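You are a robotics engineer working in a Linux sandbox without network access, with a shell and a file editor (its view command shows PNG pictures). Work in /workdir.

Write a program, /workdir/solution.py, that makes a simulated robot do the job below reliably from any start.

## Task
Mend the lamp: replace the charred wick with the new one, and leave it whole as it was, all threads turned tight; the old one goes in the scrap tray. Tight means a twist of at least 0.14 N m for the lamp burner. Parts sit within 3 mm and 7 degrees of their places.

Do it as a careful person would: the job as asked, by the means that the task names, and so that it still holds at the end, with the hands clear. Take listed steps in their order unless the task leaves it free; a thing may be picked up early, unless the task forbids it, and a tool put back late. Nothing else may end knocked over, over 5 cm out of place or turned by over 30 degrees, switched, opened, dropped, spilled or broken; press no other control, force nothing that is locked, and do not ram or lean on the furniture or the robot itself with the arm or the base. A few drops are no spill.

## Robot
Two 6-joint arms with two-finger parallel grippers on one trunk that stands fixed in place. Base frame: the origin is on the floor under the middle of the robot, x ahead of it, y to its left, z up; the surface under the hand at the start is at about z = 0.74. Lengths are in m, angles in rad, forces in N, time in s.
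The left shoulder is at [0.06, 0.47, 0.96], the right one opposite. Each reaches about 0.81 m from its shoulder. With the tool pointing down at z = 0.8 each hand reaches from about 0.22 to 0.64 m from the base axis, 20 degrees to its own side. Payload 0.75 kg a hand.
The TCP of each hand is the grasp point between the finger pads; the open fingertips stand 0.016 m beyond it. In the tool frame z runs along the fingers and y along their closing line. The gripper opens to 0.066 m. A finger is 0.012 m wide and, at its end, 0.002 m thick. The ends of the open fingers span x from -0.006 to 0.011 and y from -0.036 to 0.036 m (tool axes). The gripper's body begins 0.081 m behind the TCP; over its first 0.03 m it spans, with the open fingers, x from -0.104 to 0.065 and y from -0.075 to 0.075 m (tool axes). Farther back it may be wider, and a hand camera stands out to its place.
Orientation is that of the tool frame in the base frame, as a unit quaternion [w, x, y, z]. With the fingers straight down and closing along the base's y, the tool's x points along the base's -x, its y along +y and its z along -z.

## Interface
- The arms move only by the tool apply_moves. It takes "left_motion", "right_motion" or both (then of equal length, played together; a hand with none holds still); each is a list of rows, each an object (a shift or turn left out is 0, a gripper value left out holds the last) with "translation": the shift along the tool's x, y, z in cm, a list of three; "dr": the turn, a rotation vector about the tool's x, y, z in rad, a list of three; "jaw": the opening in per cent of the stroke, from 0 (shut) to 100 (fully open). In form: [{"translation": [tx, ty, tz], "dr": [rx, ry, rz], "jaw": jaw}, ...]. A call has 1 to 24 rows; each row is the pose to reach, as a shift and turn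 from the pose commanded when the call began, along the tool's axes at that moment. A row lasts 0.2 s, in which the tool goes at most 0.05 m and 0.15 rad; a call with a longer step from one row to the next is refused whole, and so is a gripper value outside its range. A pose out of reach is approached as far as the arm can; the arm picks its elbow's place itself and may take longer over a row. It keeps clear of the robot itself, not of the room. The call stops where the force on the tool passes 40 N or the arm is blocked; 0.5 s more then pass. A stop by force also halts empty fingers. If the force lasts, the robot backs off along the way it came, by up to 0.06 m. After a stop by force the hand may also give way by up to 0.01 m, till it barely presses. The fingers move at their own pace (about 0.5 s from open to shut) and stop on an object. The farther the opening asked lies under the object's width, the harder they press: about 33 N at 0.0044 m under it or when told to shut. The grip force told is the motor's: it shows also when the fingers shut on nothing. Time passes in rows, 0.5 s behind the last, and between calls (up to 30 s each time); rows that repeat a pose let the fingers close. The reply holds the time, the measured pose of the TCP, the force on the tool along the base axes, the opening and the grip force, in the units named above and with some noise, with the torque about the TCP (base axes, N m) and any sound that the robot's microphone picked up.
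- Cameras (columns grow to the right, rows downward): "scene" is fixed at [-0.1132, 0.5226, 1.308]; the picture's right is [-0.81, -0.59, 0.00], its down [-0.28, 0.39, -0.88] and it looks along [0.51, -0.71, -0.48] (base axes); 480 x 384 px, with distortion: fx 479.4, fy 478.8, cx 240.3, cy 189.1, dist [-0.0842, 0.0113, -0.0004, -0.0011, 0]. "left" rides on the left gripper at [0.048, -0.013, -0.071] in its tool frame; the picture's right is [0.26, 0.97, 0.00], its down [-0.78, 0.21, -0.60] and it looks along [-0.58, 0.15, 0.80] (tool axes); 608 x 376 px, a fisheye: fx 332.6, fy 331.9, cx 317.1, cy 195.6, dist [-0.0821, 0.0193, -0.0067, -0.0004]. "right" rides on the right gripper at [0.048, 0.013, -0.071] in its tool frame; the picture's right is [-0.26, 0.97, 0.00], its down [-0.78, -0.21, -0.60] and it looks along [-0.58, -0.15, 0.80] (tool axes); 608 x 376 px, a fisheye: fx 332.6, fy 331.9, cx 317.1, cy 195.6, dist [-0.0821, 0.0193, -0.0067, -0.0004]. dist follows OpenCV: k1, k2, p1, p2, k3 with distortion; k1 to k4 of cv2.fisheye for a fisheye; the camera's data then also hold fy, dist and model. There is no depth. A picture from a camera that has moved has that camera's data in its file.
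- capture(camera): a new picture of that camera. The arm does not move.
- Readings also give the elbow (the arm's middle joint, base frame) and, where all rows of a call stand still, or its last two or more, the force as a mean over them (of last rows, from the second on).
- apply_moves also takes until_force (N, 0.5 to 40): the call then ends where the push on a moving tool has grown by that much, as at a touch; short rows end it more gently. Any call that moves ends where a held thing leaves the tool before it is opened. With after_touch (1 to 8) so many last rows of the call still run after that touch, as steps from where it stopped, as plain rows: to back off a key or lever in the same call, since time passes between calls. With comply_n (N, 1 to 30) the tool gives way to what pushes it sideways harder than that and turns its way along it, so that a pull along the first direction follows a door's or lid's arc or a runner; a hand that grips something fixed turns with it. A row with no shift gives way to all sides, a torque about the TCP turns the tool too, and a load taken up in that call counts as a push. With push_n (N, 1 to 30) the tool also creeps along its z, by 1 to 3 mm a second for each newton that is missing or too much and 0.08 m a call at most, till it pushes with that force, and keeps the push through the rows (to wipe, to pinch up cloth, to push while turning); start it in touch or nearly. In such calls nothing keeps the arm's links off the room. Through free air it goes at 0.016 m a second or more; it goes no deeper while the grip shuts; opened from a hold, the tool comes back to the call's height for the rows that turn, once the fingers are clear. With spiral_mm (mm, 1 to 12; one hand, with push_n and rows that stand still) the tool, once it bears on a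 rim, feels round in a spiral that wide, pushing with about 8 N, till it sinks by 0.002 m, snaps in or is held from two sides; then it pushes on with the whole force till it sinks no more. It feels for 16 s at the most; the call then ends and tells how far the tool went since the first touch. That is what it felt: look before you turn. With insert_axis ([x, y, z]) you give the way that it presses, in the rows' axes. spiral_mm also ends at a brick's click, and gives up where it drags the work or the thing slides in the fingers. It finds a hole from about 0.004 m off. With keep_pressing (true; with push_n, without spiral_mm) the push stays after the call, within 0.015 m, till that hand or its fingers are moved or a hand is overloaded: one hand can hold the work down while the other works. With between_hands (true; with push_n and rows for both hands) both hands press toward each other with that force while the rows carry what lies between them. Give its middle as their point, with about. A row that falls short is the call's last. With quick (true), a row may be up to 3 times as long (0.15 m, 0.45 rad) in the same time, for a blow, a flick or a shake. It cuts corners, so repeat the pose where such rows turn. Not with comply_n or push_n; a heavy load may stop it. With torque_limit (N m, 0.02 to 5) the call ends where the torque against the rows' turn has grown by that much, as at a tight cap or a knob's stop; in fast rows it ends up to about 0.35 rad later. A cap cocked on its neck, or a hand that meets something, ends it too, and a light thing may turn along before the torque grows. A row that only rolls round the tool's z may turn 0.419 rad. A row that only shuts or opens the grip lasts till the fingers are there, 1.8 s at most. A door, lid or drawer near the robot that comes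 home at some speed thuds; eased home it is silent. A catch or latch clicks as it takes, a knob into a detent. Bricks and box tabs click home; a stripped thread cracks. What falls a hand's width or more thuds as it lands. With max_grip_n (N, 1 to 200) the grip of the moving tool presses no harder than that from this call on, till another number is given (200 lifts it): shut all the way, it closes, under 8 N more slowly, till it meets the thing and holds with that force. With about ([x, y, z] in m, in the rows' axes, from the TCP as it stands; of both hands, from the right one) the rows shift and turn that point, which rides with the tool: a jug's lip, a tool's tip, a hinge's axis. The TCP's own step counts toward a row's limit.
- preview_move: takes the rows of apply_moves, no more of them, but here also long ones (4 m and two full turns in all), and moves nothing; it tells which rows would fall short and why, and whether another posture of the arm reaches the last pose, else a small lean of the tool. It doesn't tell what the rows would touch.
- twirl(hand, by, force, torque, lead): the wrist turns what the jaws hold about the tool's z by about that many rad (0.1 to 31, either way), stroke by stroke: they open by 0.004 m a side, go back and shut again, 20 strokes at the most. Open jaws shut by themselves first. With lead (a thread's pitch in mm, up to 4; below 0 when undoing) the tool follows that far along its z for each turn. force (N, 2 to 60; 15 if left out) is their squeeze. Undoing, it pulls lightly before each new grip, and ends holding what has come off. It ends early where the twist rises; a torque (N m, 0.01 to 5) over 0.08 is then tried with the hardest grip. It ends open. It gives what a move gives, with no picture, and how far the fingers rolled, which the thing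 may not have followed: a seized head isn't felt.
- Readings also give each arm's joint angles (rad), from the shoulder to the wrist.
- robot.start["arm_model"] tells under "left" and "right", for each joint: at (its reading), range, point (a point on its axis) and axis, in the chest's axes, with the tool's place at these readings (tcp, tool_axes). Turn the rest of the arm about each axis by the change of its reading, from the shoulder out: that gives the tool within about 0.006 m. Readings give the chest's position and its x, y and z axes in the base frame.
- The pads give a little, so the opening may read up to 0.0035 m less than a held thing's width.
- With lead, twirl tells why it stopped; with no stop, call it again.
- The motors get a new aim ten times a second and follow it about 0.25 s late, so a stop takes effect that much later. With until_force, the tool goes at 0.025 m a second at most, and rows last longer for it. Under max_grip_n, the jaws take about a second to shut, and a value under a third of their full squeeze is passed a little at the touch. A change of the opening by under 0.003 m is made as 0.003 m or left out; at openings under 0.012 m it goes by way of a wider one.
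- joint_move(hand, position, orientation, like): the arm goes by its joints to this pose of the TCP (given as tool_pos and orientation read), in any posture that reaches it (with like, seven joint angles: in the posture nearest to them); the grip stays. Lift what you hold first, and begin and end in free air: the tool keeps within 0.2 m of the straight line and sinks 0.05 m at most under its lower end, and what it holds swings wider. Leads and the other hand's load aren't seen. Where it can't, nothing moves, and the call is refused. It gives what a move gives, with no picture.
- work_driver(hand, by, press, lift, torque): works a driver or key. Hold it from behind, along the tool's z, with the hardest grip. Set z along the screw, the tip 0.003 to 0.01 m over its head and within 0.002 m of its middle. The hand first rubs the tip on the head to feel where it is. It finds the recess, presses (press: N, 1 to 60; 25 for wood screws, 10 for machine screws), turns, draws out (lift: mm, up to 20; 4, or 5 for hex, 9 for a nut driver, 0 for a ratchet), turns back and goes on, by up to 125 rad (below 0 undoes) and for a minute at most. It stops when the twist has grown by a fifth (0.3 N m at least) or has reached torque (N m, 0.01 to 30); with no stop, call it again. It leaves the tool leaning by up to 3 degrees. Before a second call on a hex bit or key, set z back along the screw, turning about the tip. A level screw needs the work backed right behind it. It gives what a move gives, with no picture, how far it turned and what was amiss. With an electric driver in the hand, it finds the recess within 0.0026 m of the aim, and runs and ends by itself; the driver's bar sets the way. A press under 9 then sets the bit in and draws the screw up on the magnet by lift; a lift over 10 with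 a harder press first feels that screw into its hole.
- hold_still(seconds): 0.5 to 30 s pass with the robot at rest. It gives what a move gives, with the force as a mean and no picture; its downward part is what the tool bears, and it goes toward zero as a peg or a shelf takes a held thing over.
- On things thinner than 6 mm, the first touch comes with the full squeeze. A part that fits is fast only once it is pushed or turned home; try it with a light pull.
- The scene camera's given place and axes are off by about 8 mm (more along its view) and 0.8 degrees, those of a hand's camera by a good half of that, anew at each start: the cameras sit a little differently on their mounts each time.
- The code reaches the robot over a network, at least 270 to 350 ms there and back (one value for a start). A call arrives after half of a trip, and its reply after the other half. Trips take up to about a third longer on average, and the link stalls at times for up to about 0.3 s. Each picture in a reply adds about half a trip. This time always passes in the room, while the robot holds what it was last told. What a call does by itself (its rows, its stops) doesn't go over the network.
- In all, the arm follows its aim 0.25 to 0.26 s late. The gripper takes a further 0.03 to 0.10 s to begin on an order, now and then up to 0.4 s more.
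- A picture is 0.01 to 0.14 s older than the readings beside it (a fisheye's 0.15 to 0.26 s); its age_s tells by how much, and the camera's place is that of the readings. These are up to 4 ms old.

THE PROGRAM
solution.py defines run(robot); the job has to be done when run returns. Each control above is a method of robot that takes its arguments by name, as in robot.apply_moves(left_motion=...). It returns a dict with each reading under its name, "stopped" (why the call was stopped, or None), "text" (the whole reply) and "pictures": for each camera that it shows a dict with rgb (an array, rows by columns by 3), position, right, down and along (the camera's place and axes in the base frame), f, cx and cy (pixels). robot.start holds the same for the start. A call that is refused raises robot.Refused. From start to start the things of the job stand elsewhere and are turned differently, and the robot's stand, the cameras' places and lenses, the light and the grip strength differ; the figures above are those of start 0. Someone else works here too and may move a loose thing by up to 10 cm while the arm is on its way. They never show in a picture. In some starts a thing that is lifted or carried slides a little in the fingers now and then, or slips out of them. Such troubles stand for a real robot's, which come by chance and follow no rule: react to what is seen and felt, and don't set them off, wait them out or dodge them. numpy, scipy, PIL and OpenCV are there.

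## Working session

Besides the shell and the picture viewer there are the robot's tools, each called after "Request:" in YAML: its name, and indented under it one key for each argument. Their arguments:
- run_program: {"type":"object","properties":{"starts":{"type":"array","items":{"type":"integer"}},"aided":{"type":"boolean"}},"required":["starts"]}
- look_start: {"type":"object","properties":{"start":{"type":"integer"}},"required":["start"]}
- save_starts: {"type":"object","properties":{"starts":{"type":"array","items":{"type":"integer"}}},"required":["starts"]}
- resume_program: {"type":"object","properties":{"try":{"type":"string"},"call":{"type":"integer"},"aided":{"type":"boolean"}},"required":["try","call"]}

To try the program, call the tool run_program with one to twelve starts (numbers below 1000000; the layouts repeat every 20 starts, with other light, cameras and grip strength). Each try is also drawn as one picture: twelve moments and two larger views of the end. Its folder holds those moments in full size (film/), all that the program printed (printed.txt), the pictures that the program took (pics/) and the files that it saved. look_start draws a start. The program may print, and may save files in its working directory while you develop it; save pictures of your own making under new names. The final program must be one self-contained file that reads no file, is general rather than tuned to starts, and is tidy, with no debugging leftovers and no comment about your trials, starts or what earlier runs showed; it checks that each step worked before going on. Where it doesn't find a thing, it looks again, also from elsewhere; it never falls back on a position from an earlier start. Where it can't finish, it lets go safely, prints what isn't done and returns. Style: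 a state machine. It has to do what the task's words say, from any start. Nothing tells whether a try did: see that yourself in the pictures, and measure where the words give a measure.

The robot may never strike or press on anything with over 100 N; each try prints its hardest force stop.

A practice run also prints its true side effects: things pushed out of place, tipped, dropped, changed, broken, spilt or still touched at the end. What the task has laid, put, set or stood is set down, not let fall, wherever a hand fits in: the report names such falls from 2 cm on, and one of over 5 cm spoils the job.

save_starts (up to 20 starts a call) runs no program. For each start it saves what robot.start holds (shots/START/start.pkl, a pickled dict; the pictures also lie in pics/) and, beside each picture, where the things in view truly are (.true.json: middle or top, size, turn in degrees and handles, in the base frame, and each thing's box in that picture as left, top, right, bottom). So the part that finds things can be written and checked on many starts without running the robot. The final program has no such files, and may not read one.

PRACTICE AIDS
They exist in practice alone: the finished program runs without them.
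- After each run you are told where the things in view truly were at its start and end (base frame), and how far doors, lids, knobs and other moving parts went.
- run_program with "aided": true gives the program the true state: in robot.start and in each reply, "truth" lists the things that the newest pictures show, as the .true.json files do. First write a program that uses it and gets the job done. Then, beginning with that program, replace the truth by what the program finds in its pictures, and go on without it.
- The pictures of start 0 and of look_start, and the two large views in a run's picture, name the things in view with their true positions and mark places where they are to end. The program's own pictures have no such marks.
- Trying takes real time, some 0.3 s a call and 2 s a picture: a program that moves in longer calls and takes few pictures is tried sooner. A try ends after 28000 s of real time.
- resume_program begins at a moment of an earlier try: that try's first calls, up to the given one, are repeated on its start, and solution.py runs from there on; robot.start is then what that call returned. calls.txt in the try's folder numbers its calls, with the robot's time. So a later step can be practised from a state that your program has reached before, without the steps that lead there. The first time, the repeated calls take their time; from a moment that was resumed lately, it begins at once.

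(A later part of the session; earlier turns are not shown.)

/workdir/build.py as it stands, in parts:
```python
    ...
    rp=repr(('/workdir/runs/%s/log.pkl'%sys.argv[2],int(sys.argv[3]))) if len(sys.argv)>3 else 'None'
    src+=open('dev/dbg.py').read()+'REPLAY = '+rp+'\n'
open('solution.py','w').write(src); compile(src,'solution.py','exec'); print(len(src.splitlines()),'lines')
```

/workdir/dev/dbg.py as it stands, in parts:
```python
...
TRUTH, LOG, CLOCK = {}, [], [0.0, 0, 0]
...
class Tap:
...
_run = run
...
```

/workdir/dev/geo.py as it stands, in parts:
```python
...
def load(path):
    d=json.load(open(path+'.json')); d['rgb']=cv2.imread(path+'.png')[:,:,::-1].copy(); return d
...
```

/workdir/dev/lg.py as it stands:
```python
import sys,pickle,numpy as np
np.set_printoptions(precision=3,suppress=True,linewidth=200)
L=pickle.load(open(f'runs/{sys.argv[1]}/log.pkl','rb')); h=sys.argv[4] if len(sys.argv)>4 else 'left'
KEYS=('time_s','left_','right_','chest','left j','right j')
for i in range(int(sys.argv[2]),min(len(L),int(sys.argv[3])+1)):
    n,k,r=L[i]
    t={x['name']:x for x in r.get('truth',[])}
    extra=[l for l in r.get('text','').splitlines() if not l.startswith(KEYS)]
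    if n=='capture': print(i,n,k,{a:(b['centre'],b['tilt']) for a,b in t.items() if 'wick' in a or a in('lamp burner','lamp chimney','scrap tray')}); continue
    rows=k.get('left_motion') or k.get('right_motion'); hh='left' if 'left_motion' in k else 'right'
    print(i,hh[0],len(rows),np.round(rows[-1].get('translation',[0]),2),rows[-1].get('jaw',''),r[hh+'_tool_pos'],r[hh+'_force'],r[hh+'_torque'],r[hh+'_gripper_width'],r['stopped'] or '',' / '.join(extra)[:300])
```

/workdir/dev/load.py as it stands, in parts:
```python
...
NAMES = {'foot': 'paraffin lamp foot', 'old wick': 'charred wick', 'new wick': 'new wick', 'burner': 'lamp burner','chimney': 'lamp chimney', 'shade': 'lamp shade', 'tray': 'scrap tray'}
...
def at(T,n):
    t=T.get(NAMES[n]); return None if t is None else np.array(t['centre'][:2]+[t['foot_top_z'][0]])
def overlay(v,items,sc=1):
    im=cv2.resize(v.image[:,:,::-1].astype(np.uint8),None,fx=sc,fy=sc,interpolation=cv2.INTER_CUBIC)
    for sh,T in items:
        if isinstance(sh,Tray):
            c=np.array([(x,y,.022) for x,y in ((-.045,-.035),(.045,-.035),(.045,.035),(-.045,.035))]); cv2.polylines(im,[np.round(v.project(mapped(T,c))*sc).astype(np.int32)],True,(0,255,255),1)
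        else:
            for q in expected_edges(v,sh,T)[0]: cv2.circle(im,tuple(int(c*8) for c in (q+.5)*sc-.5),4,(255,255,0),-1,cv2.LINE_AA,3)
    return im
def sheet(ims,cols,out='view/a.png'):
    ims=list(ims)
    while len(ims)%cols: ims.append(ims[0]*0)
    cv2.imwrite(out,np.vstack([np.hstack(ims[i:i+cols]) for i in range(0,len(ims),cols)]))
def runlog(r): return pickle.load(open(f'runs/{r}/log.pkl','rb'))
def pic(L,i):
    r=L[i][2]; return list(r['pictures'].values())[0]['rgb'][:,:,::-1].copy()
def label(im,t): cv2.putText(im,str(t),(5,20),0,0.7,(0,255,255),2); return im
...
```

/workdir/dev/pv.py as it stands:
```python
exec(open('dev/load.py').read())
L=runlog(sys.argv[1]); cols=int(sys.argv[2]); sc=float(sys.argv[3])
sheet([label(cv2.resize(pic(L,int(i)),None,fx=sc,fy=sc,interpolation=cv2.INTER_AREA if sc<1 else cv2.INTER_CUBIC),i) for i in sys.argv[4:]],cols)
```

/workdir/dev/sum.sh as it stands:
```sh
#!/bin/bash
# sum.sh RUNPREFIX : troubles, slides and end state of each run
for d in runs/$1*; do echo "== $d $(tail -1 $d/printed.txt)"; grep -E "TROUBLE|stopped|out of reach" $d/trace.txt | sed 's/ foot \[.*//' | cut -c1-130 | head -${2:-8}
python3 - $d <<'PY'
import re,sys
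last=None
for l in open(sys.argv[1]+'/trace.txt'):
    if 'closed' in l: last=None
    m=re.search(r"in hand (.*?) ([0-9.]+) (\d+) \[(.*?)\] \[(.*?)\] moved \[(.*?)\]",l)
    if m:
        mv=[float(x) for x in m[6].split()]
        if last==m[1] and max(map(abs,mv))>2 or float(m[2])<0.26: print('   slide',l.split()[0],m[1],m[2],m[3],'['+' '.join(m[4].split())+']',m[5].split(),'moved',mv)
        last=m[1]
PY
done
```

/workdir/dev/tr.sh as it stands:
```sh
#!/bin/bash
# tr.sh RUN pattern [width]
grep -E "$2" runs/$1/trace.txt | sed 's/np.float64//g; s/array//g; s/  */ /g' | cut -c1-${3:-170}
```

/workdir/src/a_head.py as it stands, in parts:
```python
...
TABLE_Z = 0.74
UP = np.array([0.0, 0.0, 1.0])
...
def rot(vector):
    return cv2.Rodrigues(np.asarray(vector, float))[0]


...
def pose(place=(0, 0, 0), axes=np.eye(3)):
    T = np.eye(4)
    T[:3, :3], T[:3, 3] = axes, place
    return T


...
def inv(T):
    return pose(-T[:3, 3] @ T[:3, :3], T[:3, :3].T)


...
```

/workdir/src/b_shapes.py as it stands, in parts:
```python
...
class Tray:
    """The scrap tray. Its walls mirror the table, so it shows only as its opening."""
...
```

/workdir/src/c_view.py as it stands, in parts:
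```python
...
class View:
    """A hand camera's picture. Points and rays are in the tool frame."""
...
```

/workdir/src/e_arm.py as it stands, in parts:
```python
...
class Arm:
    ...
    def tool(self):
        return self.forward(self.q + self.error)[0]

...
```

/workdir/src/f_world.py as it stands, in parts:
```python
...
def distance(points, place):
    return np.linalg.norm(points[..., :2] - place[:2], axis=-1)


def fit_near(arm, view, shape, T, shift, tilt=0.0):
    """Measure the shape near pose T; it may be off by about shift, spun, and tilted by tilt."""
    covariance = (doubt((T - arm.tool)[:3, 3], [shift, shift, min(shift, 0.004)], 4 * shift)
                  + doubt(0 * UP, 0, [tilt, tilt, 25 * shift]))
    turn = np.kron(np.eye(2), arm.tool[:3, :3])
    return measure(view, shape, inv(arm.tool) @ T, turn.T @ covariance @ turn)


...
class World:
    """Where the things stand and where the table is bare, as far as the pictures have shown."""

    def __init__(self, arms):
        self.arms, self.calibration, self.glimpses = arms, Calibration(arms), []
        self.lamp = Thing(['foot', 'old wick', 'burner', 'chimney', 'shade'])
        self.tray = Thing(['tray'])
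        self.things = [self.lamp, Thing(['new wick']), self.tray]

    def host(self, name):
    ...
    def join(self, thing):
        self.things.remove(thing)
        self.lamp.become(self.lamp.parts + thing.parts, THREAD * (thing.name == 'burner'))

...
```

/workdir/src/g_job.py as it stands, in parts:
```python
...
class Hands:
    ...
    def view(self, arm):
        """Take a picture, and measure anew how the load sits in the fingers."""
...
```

View /workdir/view/a.png

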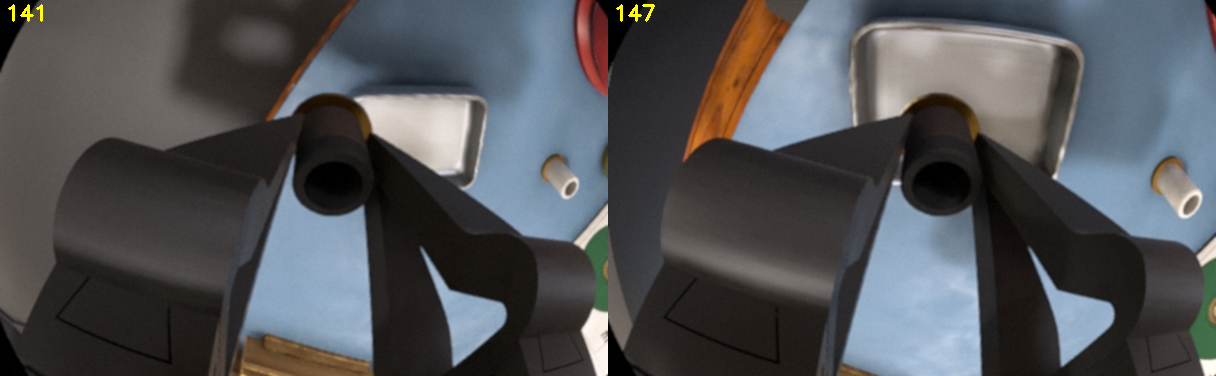

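```bash
cd /workdir && rm -rf dev/src_v3 && cp -r src dev/src_v3 && mkdir -p dev/snap && cat > dev/snap.py <<'EOF'
# replay a run against its log with the source that made it; save each view with the arm's state
import sys,pickle,glob,os
run,srcdir=sys.argv[1],sys.argv[2]
src=''.join(open(f).read() for f in sorted(glob.glob(srcdir+'/*.py')))
os.makedirs('/tmp/rp_'+run,exist_ok=True)
dbg=open('dev/dbg.py').read(); os.chdir('/tmp/rp_'+run)
exec(src+dbg+'REPLAY=None\n')
L=pickle.load(open(f'/workdir/runs/{run}/log.pkl','rb'))
class Done(BaseException): pass
class R:
    class Refused(Exception): pass
    def __getattr__(s,n): raise Done()
S=[]
old=World.note_table
def nt(self,arm,view):
    old(self,arm,view)
    S.append(dict(call=CLOCK[1],arm=arm.name,tool=arm.tool,q=arm.q,error=arm.error.copy(),mount=arm.mount,width=arm.width,usable=np.packbits(view.usable),load=arm.load and arm.load.name,hold=arm.hold,truth=dict(TRUTH),
      things={t.name:(None if t.pose is None else t.pose.copy(),list(t.parts),t.undone) for t in self.things}))
World.note_table=nt
try: _run(Tap(R(),L))
except (Done,AssertionError) as e: print(run,'ended',repr(e))
for s in S:
    s['picture']=L[s['call']][2]['pictures'][s['arm']]
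pickle.dump(S,open(f'/workdir/dev/snap/{run}.pkl','wb')); print(run,len(S),CLOCK[1],len(L))
EOF
export OMP_NUM_THREADS=1 OPENBLAS_NUM_THREADS=1; time (ls runs | grep -E '^01[89]' | xargs -P2 -I{} python3 dev/snap.py {} dev/src_v3)
```

```text
Traceback (most recent call last):
Traceback (most recent call last):
  File "/workdir/dev/snap.py", line 8, in <module>
    L=pickle.load(open(f'/workdir/runs/{run}/log.pkl','rb'))
                  ~~~~^^^^^^^^^^^^^^^^^^^^^^^^^^^^^^^^^^^^^
  File "/workdir/dev/snap.py", line 8, in <module>
    L=pickle.load(open(f'/workdir/runs/{run}/log.pkl','rb'))
                  ~~~~^^^^^^^^^^^^^^^^^^^^^^^^^^^^^^^^^^^^^
FileNotFoundError: [Errno 2] No such file or directory: '/workdir/runs/<function run at 0x7fe963d26d40>/log.pkl'
FileNotFoundError: [Errno 2] No such file or directory: '/workdir/runs/<function run at 0x7f208c48ed40>/log.pkl'
Traceback (most recent call last):
  File "/workdir/dev/snap.py", line 8, in <module>
    L=pickle.load(open(f'/workdir/runs/{run}/log.pkl','rb'))
                  ~~~~^^^^^^^^^^^^^^^^^^^^^^^^^^^^^^^^^^^^^
FileNotFoundError: [Errno 2] No such file or directory: '/workdir/runs/<function run at 0x7f3c6d7fed40>/log.pkl'
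Traceback (most recent call last):
  File "/workdir/dev/snap.py", line 8, in <module>
    L=pickle.load(open(f'/workdir/runs/{run}/log.pkl','rb'))
                  ~~~~^^^^^^^^^^^^^^^^^^^^^^^^^^^^^^^^^^^^^
FileNotFoundError: [Errno 2] No such file or directory: '/workdir/runs/<function run at 0x7f4302dfed40>/log.pkl'
Traceback (most recent call last):
  File "/workdir/dev/snap.py", line 8, in <module>
    L=pickle.load(open(f'/workdir/runs/{run}/log.pkl','rb'))
                  ~~~~^^^^^^^^^^^^^^^^^^^^^^^^^^^^^^^^^^^^^
FileNotFoundError: [Errno 2] No such file or directory: '/workdir/runs/<function run at 0x7fe2387fed40>/log.pkl'
Traceback (most recent call last):
  File "/workdir/dev/snap.py", line 8, in <module>
    L=pickle.load(open(f'/workdir/runs/{run}/log.pkl','rb'))
                  ~~~~^^^^^^^^^^^^^^^^^^^^^^^^^^^^^^^^^^^^^
FileNotFoundError: [Errno 2] No such file or directory: '/workdir/runs/<function run at 0x7f9b041cad40>/log.pkl'
Traceback (most recent call last):
  File "/workdir/dev/snap.py", line 8, in <module>
    L=pickle.load(open(f'/workdir/runs/{run}/log.pkl','rb'))
                  ~~~~^^^^^^^^^^^^^^^^^^^^^^^^^^^^^^^^^^^^^
FileNotFoundError: [Errno 2] No such file or directory: '/workdir/runs/<function run at 0x7f4a07d2ad40>/log.pkl'
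Traceback (most recent call last):
  File "/workdir/dev/snap.py", line 8, in <module>
    L=pickle.load(open(f'/workdir/runs/{run}/log.pkl','rb'))
                  ~~~~^^^^^^^^^^^^^^^^^^^^^^^^^^^^^^^^^^^^^
FileNotFoundError: [Errno 2] No such file or directory: '/workdir/runs/<function run at 0x7fa10e02ed40>/log.pkl'
Traceback (most recent call last):
  File "/workdir/dev/snap.py", line 8, in <module>
    L=pickle.load(open(f'/workdir/runs/{run}/log.pkl','rb'))
                  ~~~~^^^^^^^^^^^^^^^^^^^^^^^^^^^^^^^^^^^^^
FileNotFoundError: [Errno 2] No such file or directory: '/workdir/runs/<function run at 0x7fd76b9fed40>/log.pkl'
Traceback (most recent call last):
  File "/workdir/dev/snap.py", line 8, in <module>
    L=pickle.load(open(f'/workdir/runs/{run}/log.pkl','rb'))
                  ~~~~^^^^^^^^^^^^^^^^^^^^^^^^^^^^^^^^^^^^^
FileNotFoundError: [Errno 2] No such file or directory: '/workdir/runs/<function run at 0x7f8bd255ad40>/log.pkl'
Traceback (most recent call last):
  File "/workdir/dev/snap.py", line 8, in <module>
    L=pickle.load(open(f'/workdir/runs/{run}/log.pkl','rb'))
                  ~~~~^^^^^^^^^^^^^^^^^^^^^^^^^^^^^^^^^^^^^
FileNotFoundError: [Errno 2] No such file or directory: '/workdir/runs/<function run at 0x7f1917e8ed40>/log.pkl'
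Traceback (most recent call last):
  File "/workdir/dev/snap.py", line 8, in <module>
    L=pickle.load(open(f'/workdir/runs/{run}/log.pkl','rb'))
                  ~~~~^^^^^^^^^^^^^^^^^^^^^^^^^^^^^^^^^^^^^
FileNotFoundError: [Errno 2] No such file or directory: '/workdir/runs/<function run at 0x7f2c1465ad40>/log.pkl'

real	0m1.639s
user	0m2.826s
sys	0m0.299s
```

```bash
cd /workdir && sed -i 's/^run,srcdir=/RUN,srcdir=/; s/rp_'"'"'+run/rp_'"'"'+RUN/g; s/{run}/{RUN}/g; s/print(run,/print(RUN,/g' dev/snap.py && export OMP_NUM_THREADS=1 OPENBLAS_NUM_THREADS=1; time (ls runs | grep -E '^01[89]' | xargs -P2 -I{} python3 dev/snap.py {} dev/src_v3)
```

```text
018_start2 ended AssertionError((143, 'capture', 'apply_moves'))
018_start2 30 142 346
018_start23 ended AssertionError((245, 'apply_moves', 'capture'))
018_start23 46 244 368
The lamp is mended.
019_start24 65 390 391
The lamp is mended.
019_start29 71 455 456
fit_burner: the burner is not where it was
The lamp is mended.
019_start25 72 459 460
The lamp is mended.
019_start31 62 428 429
scrap_old_wick: the tray is not where it was
The lamp is mended.
019_start32 70 485 486
scrap_old_wick: the tray is not where it was
scrap_old_wick: the tray is not where it was
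scrap_old_wick: the tray is not where it was
scrap_old_wick: the tray is not where it was
scrap_old_wick: the tray is not where it was
scrap_old_wick: the tray is not where it was
scrap_old_wick: the tray is not where it was
scrap_old_wick: the tray is not where it was
scrap_old_wick: the tray is not where it was
scrap_old_wick: the tray is not where it was
scrap_old_wick: the tray is not where it was
scrap_old_wick: the tray is not where it was
fit_new_wick: the new wick does not go into its seat
fit_chimney: the chimney does not go into its seat
The lamp is mended.
019_start33 144 812 813
set_aside: nothing bears the burner
The lamp is mended.
019_start37 59 364 365
scrap_old_wick: the tray is not where it was
scrap_old_wick: the tray is not where it was
scrap_old_wick: the tray is not where it was
scrap_old_wick: the tray is not where it was
scrap_old_wick: the tray is not where it was
scrap_old_wick: the tray is not where it was
scrap_old_wick: the tray is not where it was
scrap_old_wick: the tray is not where it was
The tray is nowhere to be seen.
Not done: the old wick is not seen in the tray; the new wick is not in; the burner is not screwed on tight; chimney and shade are not on.
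019_start38 93 384 385
The lamp is mended.
019_start39 63 376 377
set_aside: stopped in row 13 (left hand): the held thing left the tool; the commanded pose is now the measured one
The burner is nowhere to be seen.
Not done: the old wick is not seen in the tray; the new wick is not in; the burner is not screwed on tight; chimney and shade are not on.
019_start30 45 191 192
real	5m4.862s
user	9m53.719s
sys	0m10.027s
```

```bash
cd /workdir && cat >> dev/load.py <<'EOF'
class FakeArm:
    def __init__(s,d): s.tool=d['tool']; s.name=d['arm']; s.q=d['q']
def snaps(prefix=''):
    for f in sorted(glob.glob(f'dev/snap/{prefix}*.pkl')):
        for d in pickle.load(open(f,'rb')):
            d['run']=f[9:-4]; yield d
def snapview(d):
    v=View(d['picture'],d['mount'],d['width']); v.usable=np.unpackbits(d['usable']).reshape(v.usable.shape); return v
def truepose(T,n):
    t=T[NAMES[n]]; return pose(at(T,n),rot(np.radians(t.get('yaw') or 0)*UP))
EOF
cat > dev/t3.py <<'EOF'
exec(open('dev/load.py').read())
ims=[];seen={}
for d in snaps('019'):
    if d['load']!='old wick' or NAMES['tray'] not in d['truth']: continue
    T=truepose(d['truth'],'tray'); dist=distance(d['tool'][:3,3],T[:3,3]); h=d['tool'][2,3]-TABLE_Z
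    if dist<0.03 and h<0.08 and seen.get(d['run'],0)<1:
        seen[d['run']]=1
        v=snapview(d); print(d['run'],d['call'],d['truth'][NAMES['tray']])
        ims.append(label(overlay(v,[(Tray(),inv(d['tool'])@T)])[:260,60:560],d['run'][4:]+' '+str(d['call'])))
sheet(ims,3)
EOF
python3 dev/t3.py
```

```text
019_start24 177 {'name': 'scrap tray', 'centre': [0.325, -0.235, 0.751], 'size': [0.09, 0.07, 0.022], 'yaw': -19.0, 'tilt': 0, 'foot_top_z': [0.74, 0.762]}
019_start25 169 {'name': 'scrap tray', 'centre': [0.439, -0.054, 0.751], 'size': [0.09, 0.07, 0.022], 'yaw': -166.0, 'tilt': 0, 'foot_top_z': [0.74, 0.762]}
019_start29 188 {'name': 'scrap tray', 'centre': [0.342, -0.155, 0.751], 'size': [0.09, 0.07, 0.022], 'yaw': 13.0, 'tilt': 0, 'foot_top_z': [0.74, 0.762]}
019_start31 171 {'name': 'scrap tray', 'centre': [0.444, -0.001, 0.751], 'size': [0.09, 0.07, 0.022], 'yaw': -28.0, 'tilt': 0, 'foot_top_z': [0.74, 0.762]}
019_start32 199 {'name': 'scrap tray', 'centre': [0.472, -0.077, 0.751], 'size': [0.09, 0.07, 0.022], 'yaw': -58.0, 'tilt': 0, 'foot_top_z': [0.74, 0.762]}
019_start33 187 {'name': 'scrap tray', 'centre': [0.34, -0.274, 0.751], 'size': [0.09, 0.07, 0.022], 'yaw': 91.0, 'tilt': 0, 'foot_top_z': [0.74, 0.762]}
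019_start37 151 {'name': 'scrap tray', 'centre': [0.386, -0.121, 0.751], 'size': [0.09, 0.07, 0.022], 'yaw': -48.0, 'tilt': 0, 'foot_top_z': [0.74, 0.762]}
019_start38 147 {'name': 'scrap tray', 'centre': [0.271, 0.024, 0.751], 'size': [0.09, 0.07, 0.022], 'yaw': 38.0, 'tilt': 0, 'foot_top_z': [0.74, 0.762]}
019_start39 171 {'name': 'scrap tray', 'centre': [0.424, -0.153, 0.751], 'size': [0.09, 0.07, 0.022], 'yaw': -8.0, 'tilt': 0, 'foot_top_z': [0.74, 0.762]}
```

View /workdir/view/a.png

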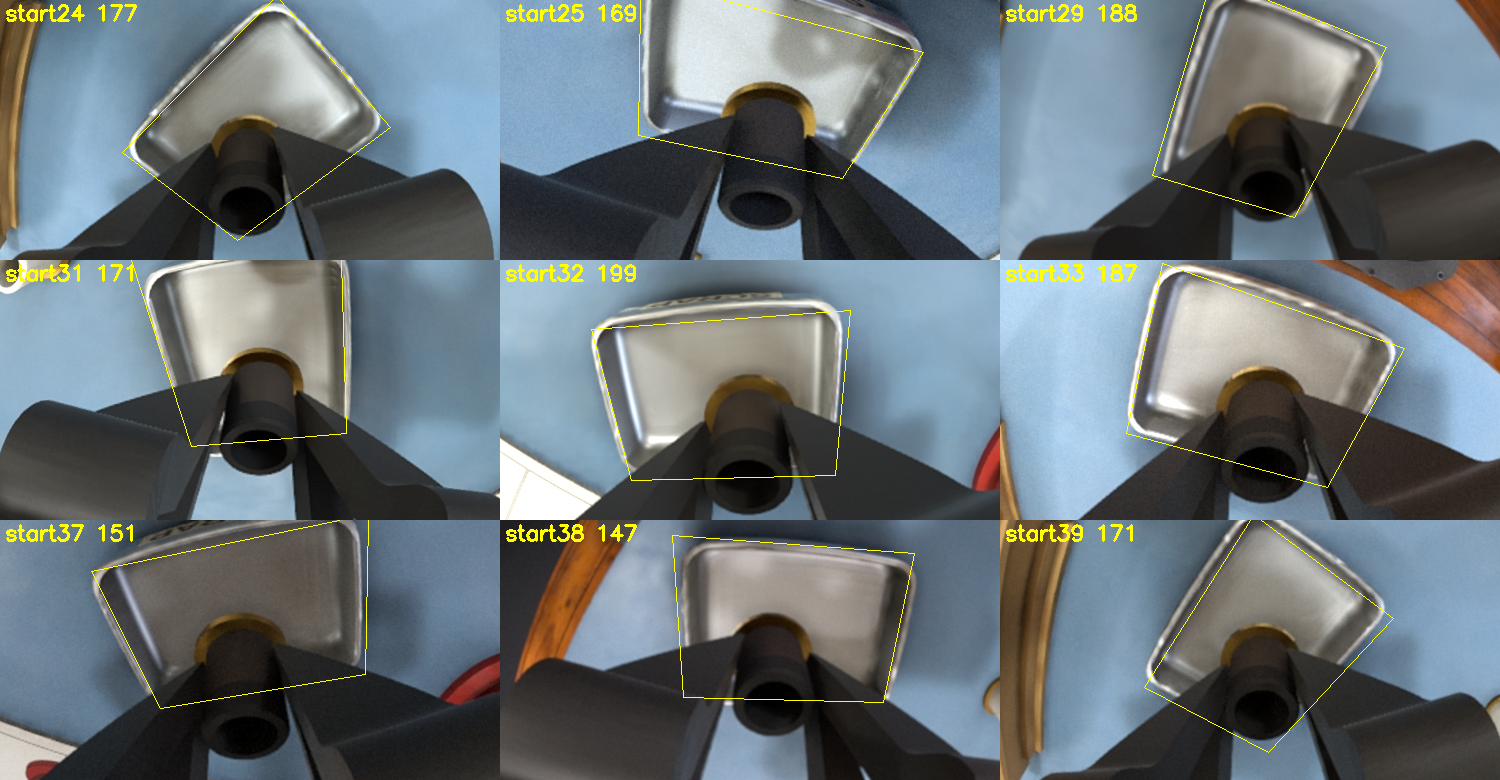

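```bash
cd /workdir && cat > dev/t4.py <<'EOF'
exec(open('dev/load.py').read())
rng=np.random.default_rng(1); seen={}; ims=[]
for d in snaps('01'):
    if d['load']!='old wick' or NAMES['tray'] not in d['truth']: continue
    T=truepose(d['truth'],'tray'); dist=distance(d['tool'][:3,3],T[:3,3]); h=d['tool'][2,3]-TABLE_Z
    kind='hover' if dist<0.03 and h<0.08 else 'inspect' if dist<0.1 and 0.1<h<0.15 else None
    if kind and seen.get((d['run'],kind),0)<1:
        seen[d['run'],kind]=1
        v=snapview(d); a=FakeArm(d); out=[]
        for off in [(0,0)]+[0.008*np.array([np.cos(t),np.sin(t)]) for t in (0.5,2,3.5,5)]+[(0.03,0.0),(0,-0.04)]:
            f=fit_near(a,v,Tray(),pose(np.r_[off,0])@T,0.006)
            e=((a.tool@f.pose)[:3,3]-T[:3,3])*1e3
            out.append('%.2f(%3.0f,%3.0f)'%(f.support,e[0],e[1]))
            if off[0]==0 and off[1]==0 and kind=='hover': ims.append(label(overlay(v,[(type('X',(),dict(outline=Tray().outline,cast=Tray().cast,height=.022))(),f.pose)])[:260,60:560],d['run'][4:]+' '+str(d['call'])))
        print(d['run'],d['call'],kind[:3],f.points,*out)
sheet(ims,3)
EOF
python3 dev/t4.py
```

```text
018_start2 139 ins 61 0.74( -2, -1) 0.75( -2, -1) 0.75( -2, -1) 0.73( -2, -1) 0.73( -2, -1) 0.74( -3, -1) 0.07(  5,-42)
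018_start23 156 ins 0 0.73(  7,  1) 0.73(  7,  1) 0.72(  7,  1) 0.72(  7,  1) 0.72(  7,  1) 0.70(  7,  1) 0.00(  0,-40)
018_start23 160 hov 86 0.67(  4, -1) 0.67(  4, -1) 0.67(  4, -1) 0.67(  4, -1) 0.66(  4, -1) 0.18( 34,-13) 0.06( -9,-37)
019_start24 171 ins 128 0.79(  0, -1) 0.78(  0, -1) 0.78(  0, -1) 0.78(  1, -1) 0.79(  0, -1) 0.57(  8, -4) 0.14(-10,-32)
019_start24 177 hov 113 0.70(  0, -1) 0.70( -0, -1) 0.70(  0, -1) 0.69(  0, -1) 0.69(  0, -1) 0.24( 27,-11) 0.16(-13,-39)
019_start25 163 ins 32 0.76(  1,  2) 0.76(  1,  2) 0.76(  1,  2) 0.75(  1,  2) 0.74(  1,  2) 0.27( 26, 10) 0.61(  6,-62)
019_start25 169 hov 38 0.62(  1,  4) 0.62(  1,  4) 0.62(  1,  4) 0.62(  1,  4) 0.62(  1,  4) 0.09( 33, 12) 0.19( 14,-46)
019_start29 182 ins 128 0.69(  2,  3) 0.70(  2,  3) 0.70(  2,  3) 0.68(  2,  3) 0.68(  2,  3) 0.60(  2,  3) 0.16(  5,-65)
019_start29 188 hov 107 0.74(  2,  4) 0.74(  2,  4) 0.74(  2,  4) 0.75(  2,  4) 0.74(  2,  4) 0.30( 28, 10) 0.00(  2,-40)
019_start31 167 ins 65 0.73(  8, -3) 0.75(  8, -3) 0.74(  8, -3) 0.71(  8, -3) 0.71(  8, -3) 0.72(  8, -3) 0.08( -8,-36)
019_start31 171 hov 80 0.68(  1,  1) 0.71(  5, -1) 0.65( -5,  4) 0.65( -4,  3) 0.75(  8, -3) 0.74(  8, -3) 0.08( -9,-36)
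019_start32 195 ins 118 0.74( -6,  6) 0.73( -7,  6) 0.74( -7,  7) 0.74( -6,  7) 0.73( -1, -4) 0.13( 24,  9) 0.26( 16,-28)
019_start32 199 hov 164 0.73( -0, -3) 0.73( -1, -3) 0.74( -0, -3) 0.74( -0, -3) 0.73( -0, -3) 0.23( 22, 11) 0.01(  3,-40)
019_start33 183 ins 132 0.66( -2, -1) 0.67( -3, -1) 0.67( -3, -1) 0.65( -2, -2) 0.64( -2, -2) 0.04( 38,  4) 0.21( -2,-38)
019_start33 187 hov 132 0.43( -1, -1) 0.42( -1, -1) 0.42( -1, -1) 0.42( -1, -1) 0.45( -1, -1) 0.13( 28, -0) 0.20( -2,-38)
019_start37 145 ins 128 0.71( -0, -5) 0.71( -0, -5) 0.71( -0, -5) 0.70( -0, -5) 0.70( -0, -5) 0.69( -1, -5) 0.61( -1, -4)
019_start37 151 hov 135 0.75(  2, -2) 0.75(  2, -2) 0.75(  2, -2) 0.75(  2, -2) 0.75(  2, -2) 0.29( 25, 19) 0.00(  3,-34)
019_start38 141 ins 39 0.44( -6, -8) 0.43( -4, -8) 0.44( -6, -8) 0.45( -7, -8) 0.46( -6, -8) 0.60(  9,  1) 0.03(  8,-35)
019_start38 147 hov 98 0.60(  4, -1) 0.61(  4, -1) 0.60(  5, -1) 0.60(  5, -1) 0.61(  4, -1) 0.61( 11,  2) 0.00( -4,-36)
019_start39 165 ins 123 0.75( -3, -4) 0.73( -3, -4) 0.74( -3, -4) 0.76( -3, -4) 0.74( -3, -4) 0.11( 29,  2) 0.08( -9,-65)
019_start39 171 hov 135 0.71( -4, -3) 0.71( -4, -3) 0.70( -4, -3) 0.71( -4, -3) 0.71( -4, -3) 0.20( 30, -8) 0.11( -4,-67)
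```

View /workdir/view/a.png

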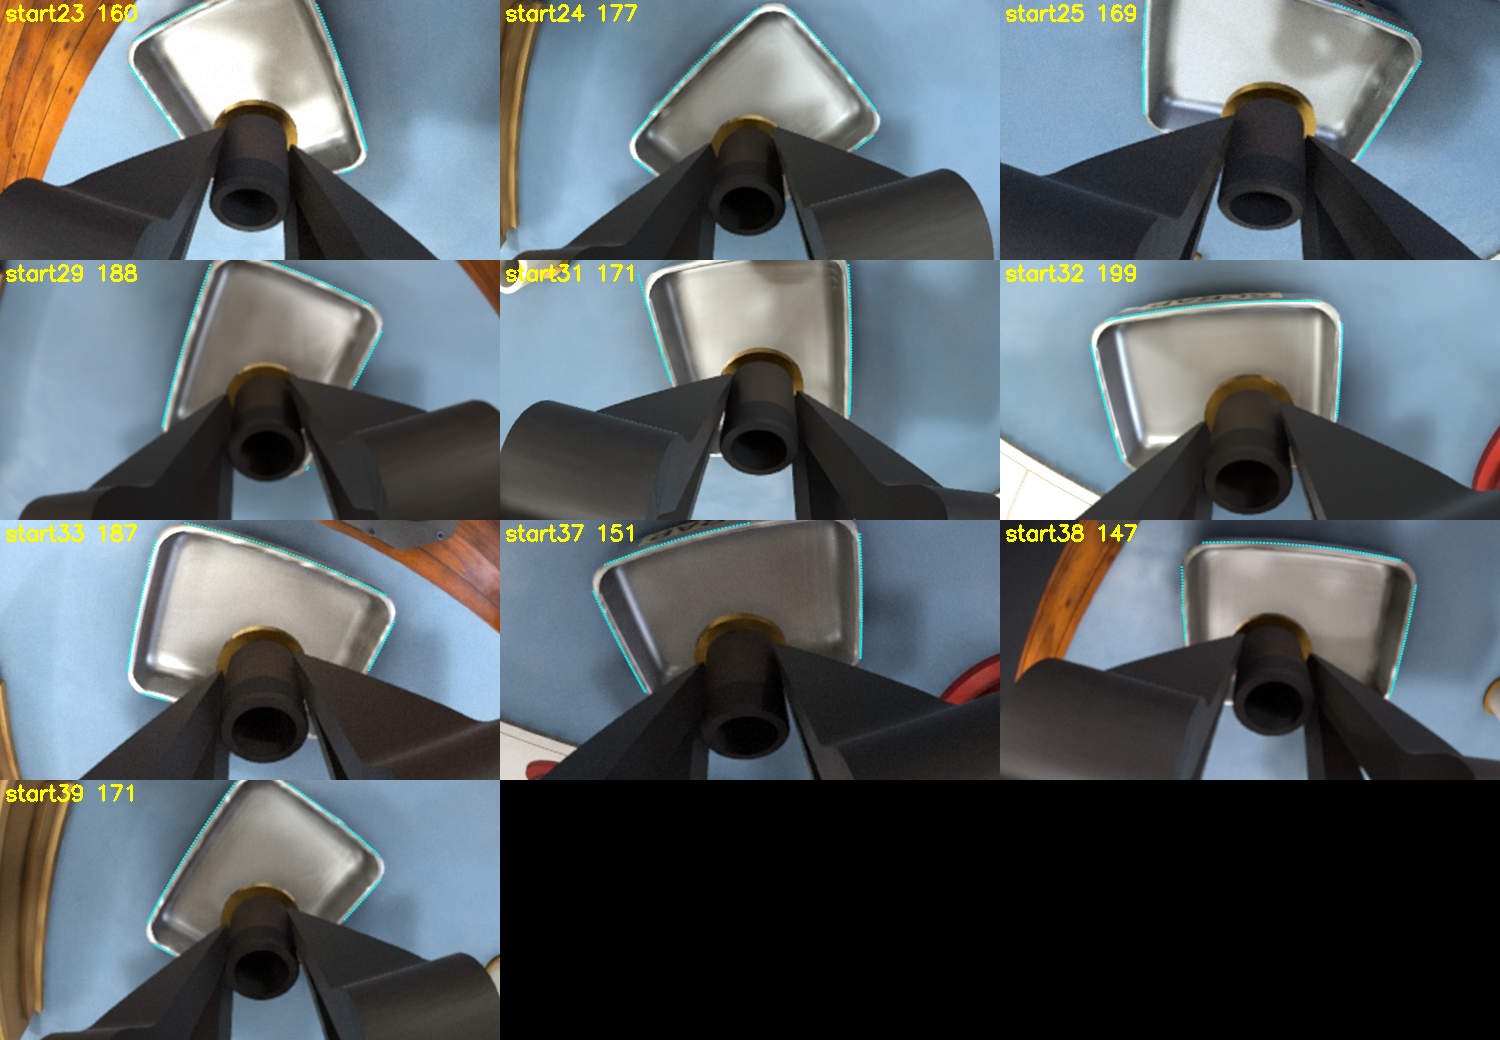

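```bash
cd /workdir && dev/tr.sh 019_start30 '.' 200 | sed -n '/^10[0-9] /,$p' | grep -v spotted | head -30; python3 dev/lg.py 019_start30 108 119; python3 dev/pv.py 019_start30 3 0.8 111 116 119 122 125 128
```

```text
100 177 settle [-1.18 0.1 0.96]
102 180 settle [-0.24 -0.33 -1.29]
103 180 seen l foot 0.381 772 moved [-0.1 0. ] res [-0.2 0.15 0.07] [0.07 0.17] err [-1.86 -0.18] mark 4
103 180 hover miss [-0.22 -0.43 -1.31] [-0.1 -0.17 -0.31]
106 185 closed burner 0.051 [ 0.58 0.93 -0.22] [-0.71 0.83 -0.58] lift 0.7 foot [460. 170. 740.] y-90.0 t0 | old [0. 0. 0.] t0 | bur [0. 1. 4.] t0 y41.0
109 189 in hand burner 0.306 1 [ 0.76 0.22 27.46] [ 0.34 -0.29] moved [-0.77 0.96 -0.58] w 0.051
109 189 left behind 0.524 [1.54 0.26 0. ]
110 191 lifted burner foot [460. 170. 740.] y-90.0 t0 | old [-1. 1. 0.] t0 | bur [-3. 2. 37.] t1 y-178.0
111 191 in hand burner 0.306 1 [ 0.75 0.22 27.49] [ 0.26 -0.25] moved [-0.01 -0. 0.03] w 0.051
111 191 STATE set_aside
111 191 put down burner [0.55 0.26 0.74] yaw 0.4
112 195 stopped: stopped in row 13 (left hand): the held thing left the tool; the commanded pose is now the measured one
112 195 TROUBLE stopped in row 13 (left hand): the held thing left the tool; the commanded pose is now the measured one foot [460. 170. 740.] y-90.0 t0 | old [-1. 1. 0.] t0 foot [460. 170. 740.] t0 | 
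112 195 STATE recover
115 199 STATE search
191 604 END foot [460. 170. 740.] y-90.0 t0 | old [-1. 1. 0.] t0 foot [460. 170. 740.] t0 | old wick [459. 171. 802.] t0 | new wick [ 334. -157. 740.] t0 | burner [434. 362. 740.] t180 | chimney [382.
108 l 3 [-0.31  0.08 -2.06]  [0.4605, 0.1692, 0.8361] [2.4, -3.3, -7.1] [-0.02, -0.14, -0.13] 0.0505  
109 capture {'camera': 'left'} {'new wick': ([0.334, -0.157, 0.756], 0), 'lamp chimney': ([0.382, 0.311, 0.803], 0), 'lamp burner': ([0.458, 0.171, 0.826], 0), 'charred wick': ([0.459, 0.171, 0.818], 0), 'scrap tray': ([0.415, 0.024, 0.751], 0)}
110 l 4 [-0.01  0.09 -2.3 ]  [0.4595, 0.1702, 0.8582] [-0.1, -1.1, -5.9] [-0.04, -0.11, -0.05] 0.0505  
111 capture {'camera': 'left'} {'new wick': ([0.334, -0.157, 0.756], 0), 'lamp chimney': ([0.382, 0.311, 0.803], 0), 'lamp burner': ([0.457, 0.172, 0.848], 1), 'charred wick': ([0.459, 0.171, 0.818], 0), 'scrap tray': ([0.415, 0.024, 0.751], 0)}
112 l 13 [-0.76 12.54  8.06]  [0.5524, 0.2588, 0.8259] [1.2, 0.0, 2.8] [0.01, 0.09, -0.08] 0.0334 stopped in row 13 (left hand): the held thing left the tool; the commanded pose is now the measured one stopped in row 13 (left hand): the held thing left the tool; the commanded pose is now the measured one
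113 l 1 [-0.    0.01 -0.2 ]  [0.5522, 0.2587, 0.8258] [1.0, -0.8, 0.7] [-0.08, -0.06, -0.01] 0.0  
114 l 1 [0] 74.84848484848484 [0.5505, 0.2589, 0.8249] [-2.4, 1.4, -0.4] [-0.11, -0.02, 0.0] 0.0493  
115 l 3 [-0.45 -0.02 -4.96]  [0.5519, 0.2585, 0.8649] [0.1, -0.5, -4.7] [-0.06, -0.05, 0.09] 0.0493  
116 l 1 [0] 100.0 [0.552, 0.2577, 0.8655] [-0.3, 0.0, -5.1] [0.08, 0.06, 0.08] 0.066  
117 l 15 [  4.28   0.64 -17.6 ]  [0.5085, 0.2617, 1.0466] [15.1, -7.1, 4.5] [-0.04, 0.08, 0.08] 0.066  
118 l 3 [-0.14  1.9   2.  ]  [0.5157, 0.276, 1.0263] [14.3, -7.2, 3.8] [-0.05, 0.07, 0.01] 0.066  
119 capture {'camera': 'left'} {'new wick': ([0.334, -0.157, 0.756], 0), 'lamp chimney': ([0.382, 0.311, 0.803], 0), 'lamp burner': ([0.434, 0.362, 0.756], 180), 'charred wick': ([0.459, 0.171, 0.818], 0), 'scrap tray': ([0.415, 0.024, 0.751], 0)}Traceback (most recent call last):
  File "/workdir/dev/pv.py", line 3, in <module>
    sheet([label(cv2.resize(pic(L,int(i)),None,fx=sc,fy=sc,interpolation=cv2.INTER_AREA if sc<1 else cv2.INTER_CUBIC),i) for i in sys.argv[4:]],cols)
                            ~~~^^^^^^^^^^
  File "<string>", line 30, in pic
IndexError: list index out of range
```

View /workdir/view/a.png

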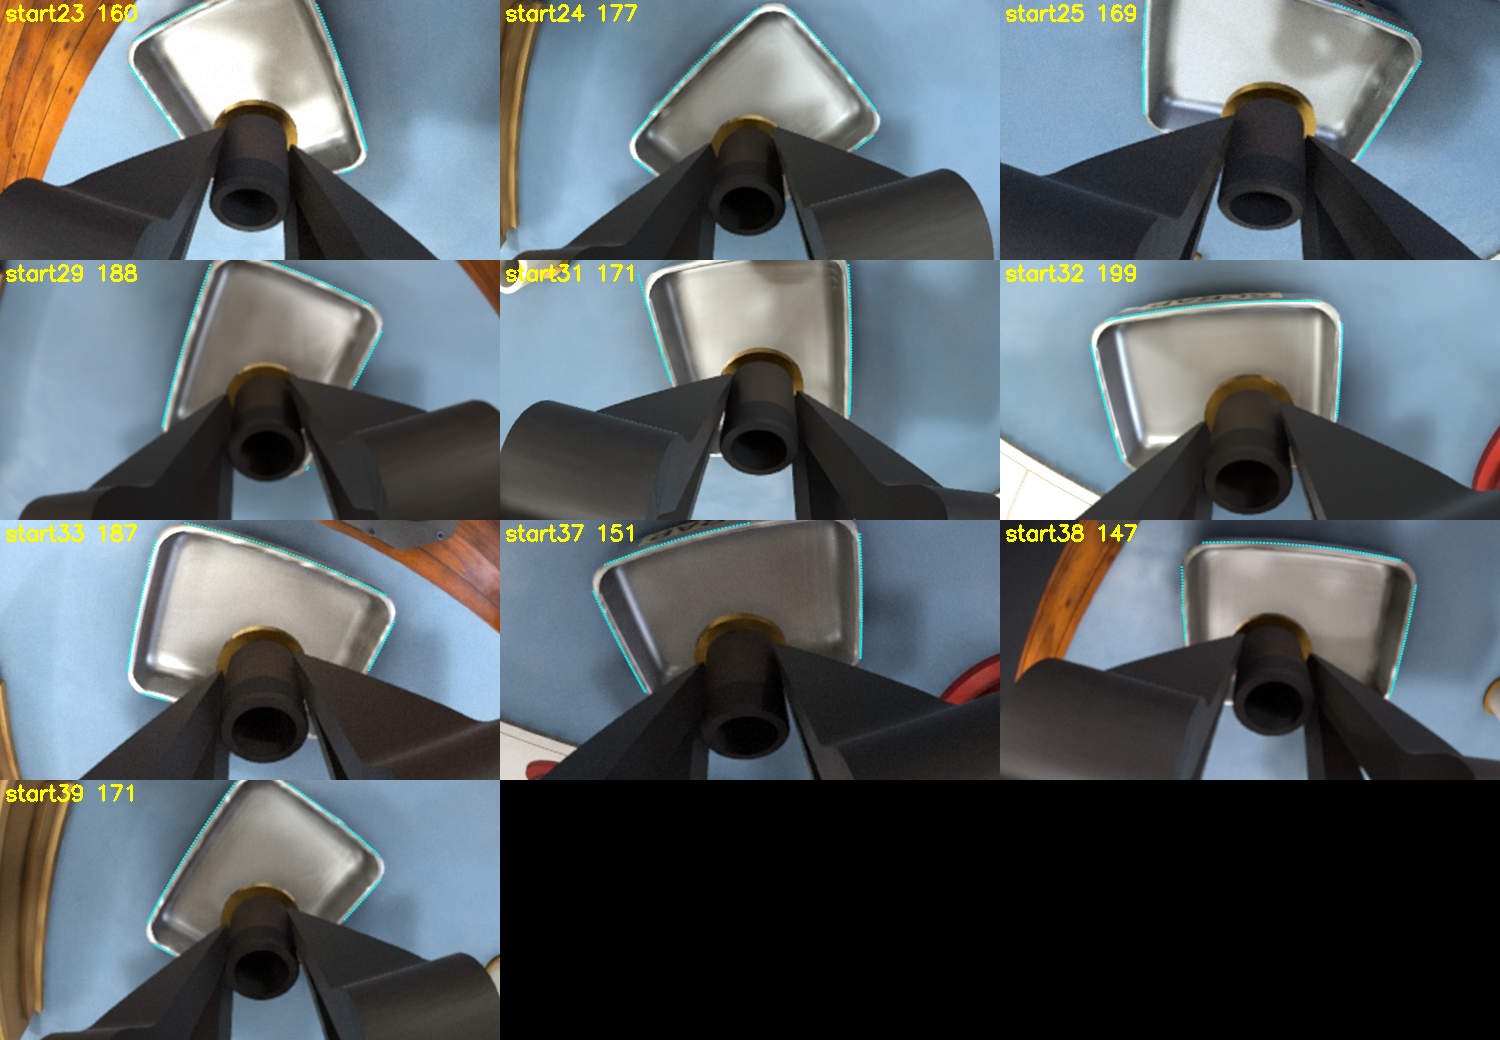

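```bash
cd /workdir && python3 - <<'EOF'
exec(open('dev/load.py').read())
L=runlog('019_start30'); idx=[i for i,(n,k,r) in enumerate(L) if n=='capture' and i>=111]
print(idx)
sheet([label(cv2.resize(pic(L,i),None,fx=0.8,fy=0.8,interpolation=cv2.INTER_AREA),i) for i in idx[:12]],3)
EOF
```

```text
[111, 119, 122, 125, 128, 131, 134, 137, 140, 144, 148, 151, 154, 158, 162, 166, 169, 173, 177, 180, 183, 187]
```

View /workdir/view/a.png

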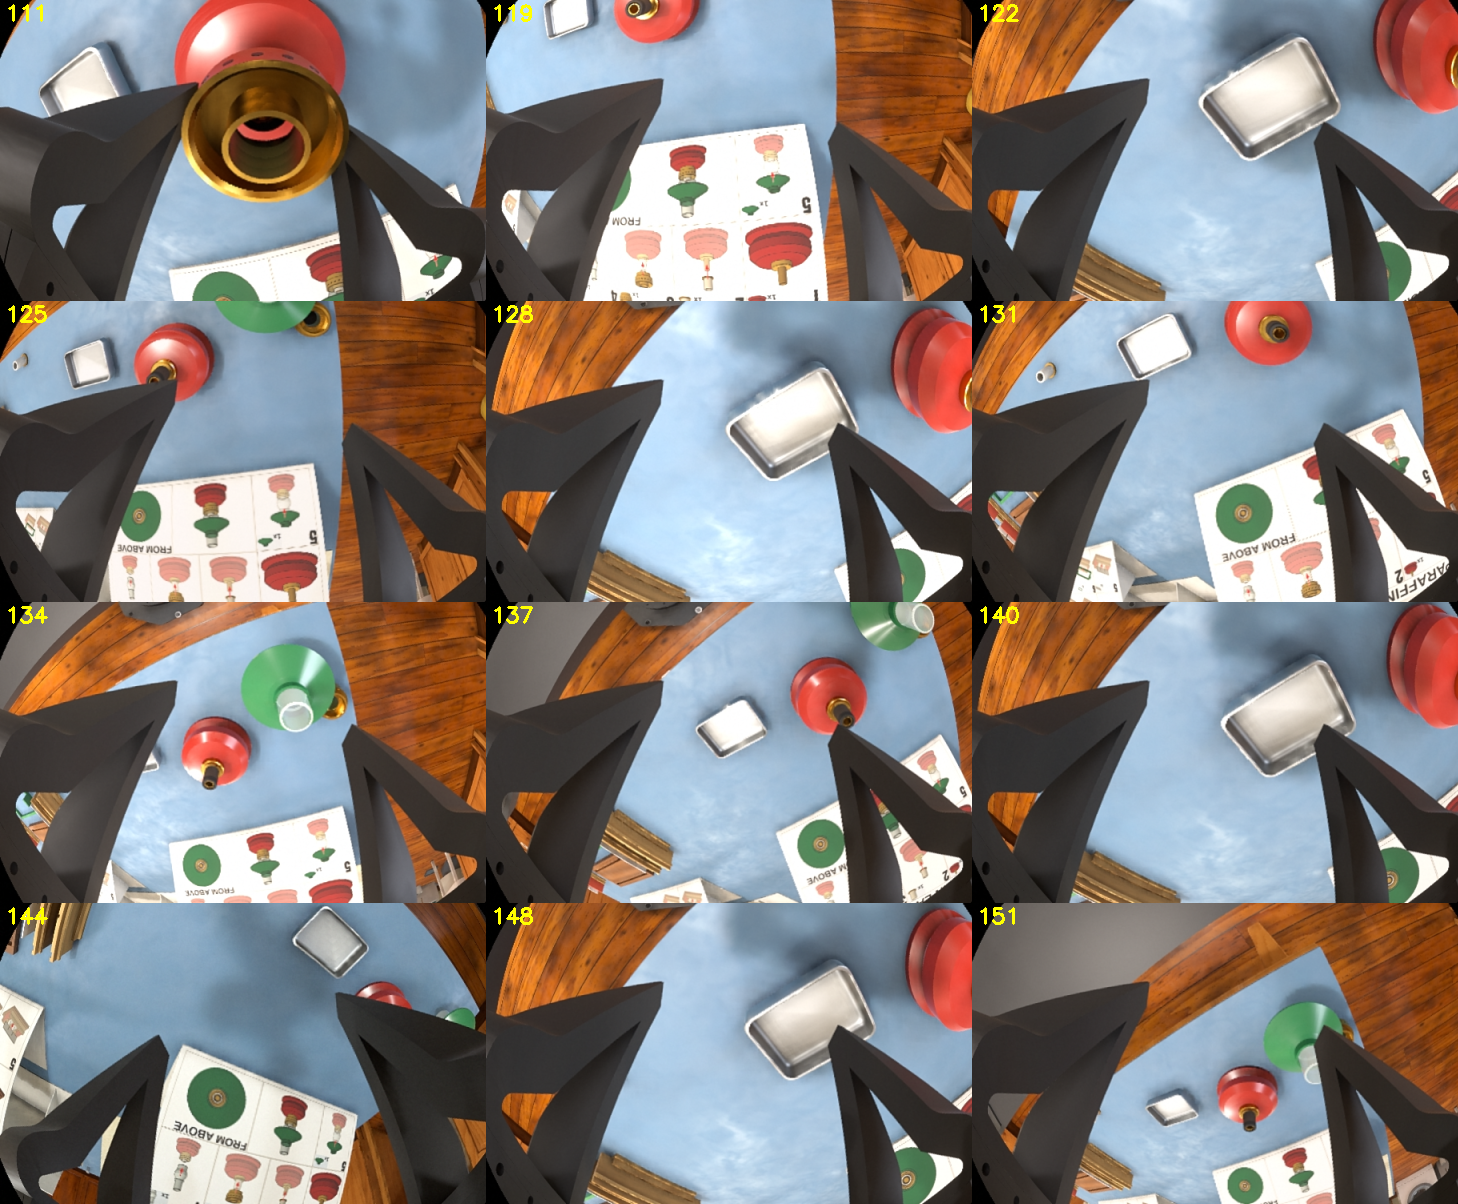

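```bash
cd /workdir && dev/sum.sh 01 4 2>/dev/null | grep -v "tray is not" | cut -c1-200; grep -l "left the tool" runs/*/trace.txt runs/*/printed.txt 2>/dev/null
```

```text
== runs/010_start14 
== runs/010_start7 
== runs/011_start14 <run_path>.Trouble: the left hand cannot reach [0.36 0.18 0.98]
== runs/012_start14 <run_path>.Trouble: no grip
== runs/013_start14 371 446 END foot [332. 182. 740.] y-105.0 t0 | new [0. 0. 0.] t0 | bur [0. 0. 0.] t0 y157.0 | chi [0. 0. 0.] t0 | sha [-1.  0.  0.] t0
== runs/014_start14 293 444 END foot [360. 174. 740.] y-114.0 t0 | new [1. 0. 0.] t0 | bur [0. 0. 0.] t0 y161.0
== runs/015_start16 Not done
122 220   stopped: stopped in row 7 (left hand): the held thing left the tool; the commanded pose is now the measured one
122 220 TROUBLE
152 271 TROUBLE
183 326 TROUBLE
== runs/016_start1 The lamp is mended.
== runs/016_start15 The lamp is mended.
24 57 TROUBLE
37 77 TROUBLE
54 101 TROUBLE
77 134 TROUBLE
== runs/016_start16 The lamp is mended.
== runs/016_start8 The lamp is mended.
== runs/017_start23 The lamp is mended.
== runs/018_start2 The lamp is mended.
299 463   stopped: stopped in row 4 (left hand): the torque grew by the amount asked; the commanded pose is now the measured one
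299 463   turn -1.241 stopped in row 4 (left hand): the torque grew by the amount asked; the commanded pose is now the measured on
== runs/018_start23 The lamp is mended.
== runs/019_start24 The lamp is mended.
== runs/019_start25 The lamp is mended.
268 427 TROUBLE the burner is not where it was
406 680   stopped: stopped in row 4 (left hand): the torque grew by the amount asked; the commanded pose is now the measured one
406 680   turn -0.202 stopped in row 4 (left hand): the torque grew by the amount asked; the commanded pose is now the measured on
== runs/019_start29 The lamp is mended.
395 630   stopped: stopped in row 3 (left hand): the torque grew by the amount asked; the commanded pose is now the measured one
395 630   turn -1.262 stopped in row 3 (left hand): the torque grew by the amount asked; the commanded pose is now the measured on
== runs/019_start30 Not done: the old wick is not seen in the tray; the new wick is not in; the burner is not screwed on tight; chimney and shade are not on.
112 195   stopped: stopped in row 13 (left hand): the held thing left the tool; the commanded pose is now the measured one
112 195 TROUBLE stopped in row 13 (left hand): the held thing left the tool; the commanded pose is now the measured one
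== runs/019_start31 The lamp is mended.
== runs/019_start32 The lamp is mended.
== runs/019_start33 The lamp is mended.
   slide 566 new wick 0.302 1 [7.92 0.18 20.79] ['-13.97', '-0.11'] moved [4.04, 0.04, -5.72]
== runs/019_start37 The lamp is mended.
112 191 TROUBLE nothing bears the burner
296 474   stopped: stopped in row 5 (left hand): the torque grew by the amount asked; the commanded pose is now the measured one
296 474   turn -1.44 stopped in row 5 (left hand): the torque grew by the amount asked; the commanded pose is now the measured one
   slide 114 burner 0.274 10 [0.33 0.33 16.67] ['1.36', '-0.31'] moved [1.26, 0.01, -12.09]
== runs/019_start38 Not done: the old wick is not seen in the tray; the new wick is not in; the burner is not screwed on tight; chimney and shade are not on.
   slide 36 chimney 0.234 10 [-0.72 -0.82 114.34] ['0.86', '0.44'] moved [-0.09, 0.09, -0.25]
== runs/019_start39 The lamp is mended.
327 534   stopped: stopped in row 4 (left hand): the torque grew by the amount asked; the commanded pose is now the measured one
327 534   turn -0.183 stopped in row 4 (left hand): the torque grew by the amount asked; the commanded pose is now the measured on
runs/015_start16/trace.txt
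runs/019_start30/trace.txt
runs/004_start7/printed.txt
runs/013_start14/printed.txt
runs/015_start16/printed.txt
runs/019_start30/printed.txt
```

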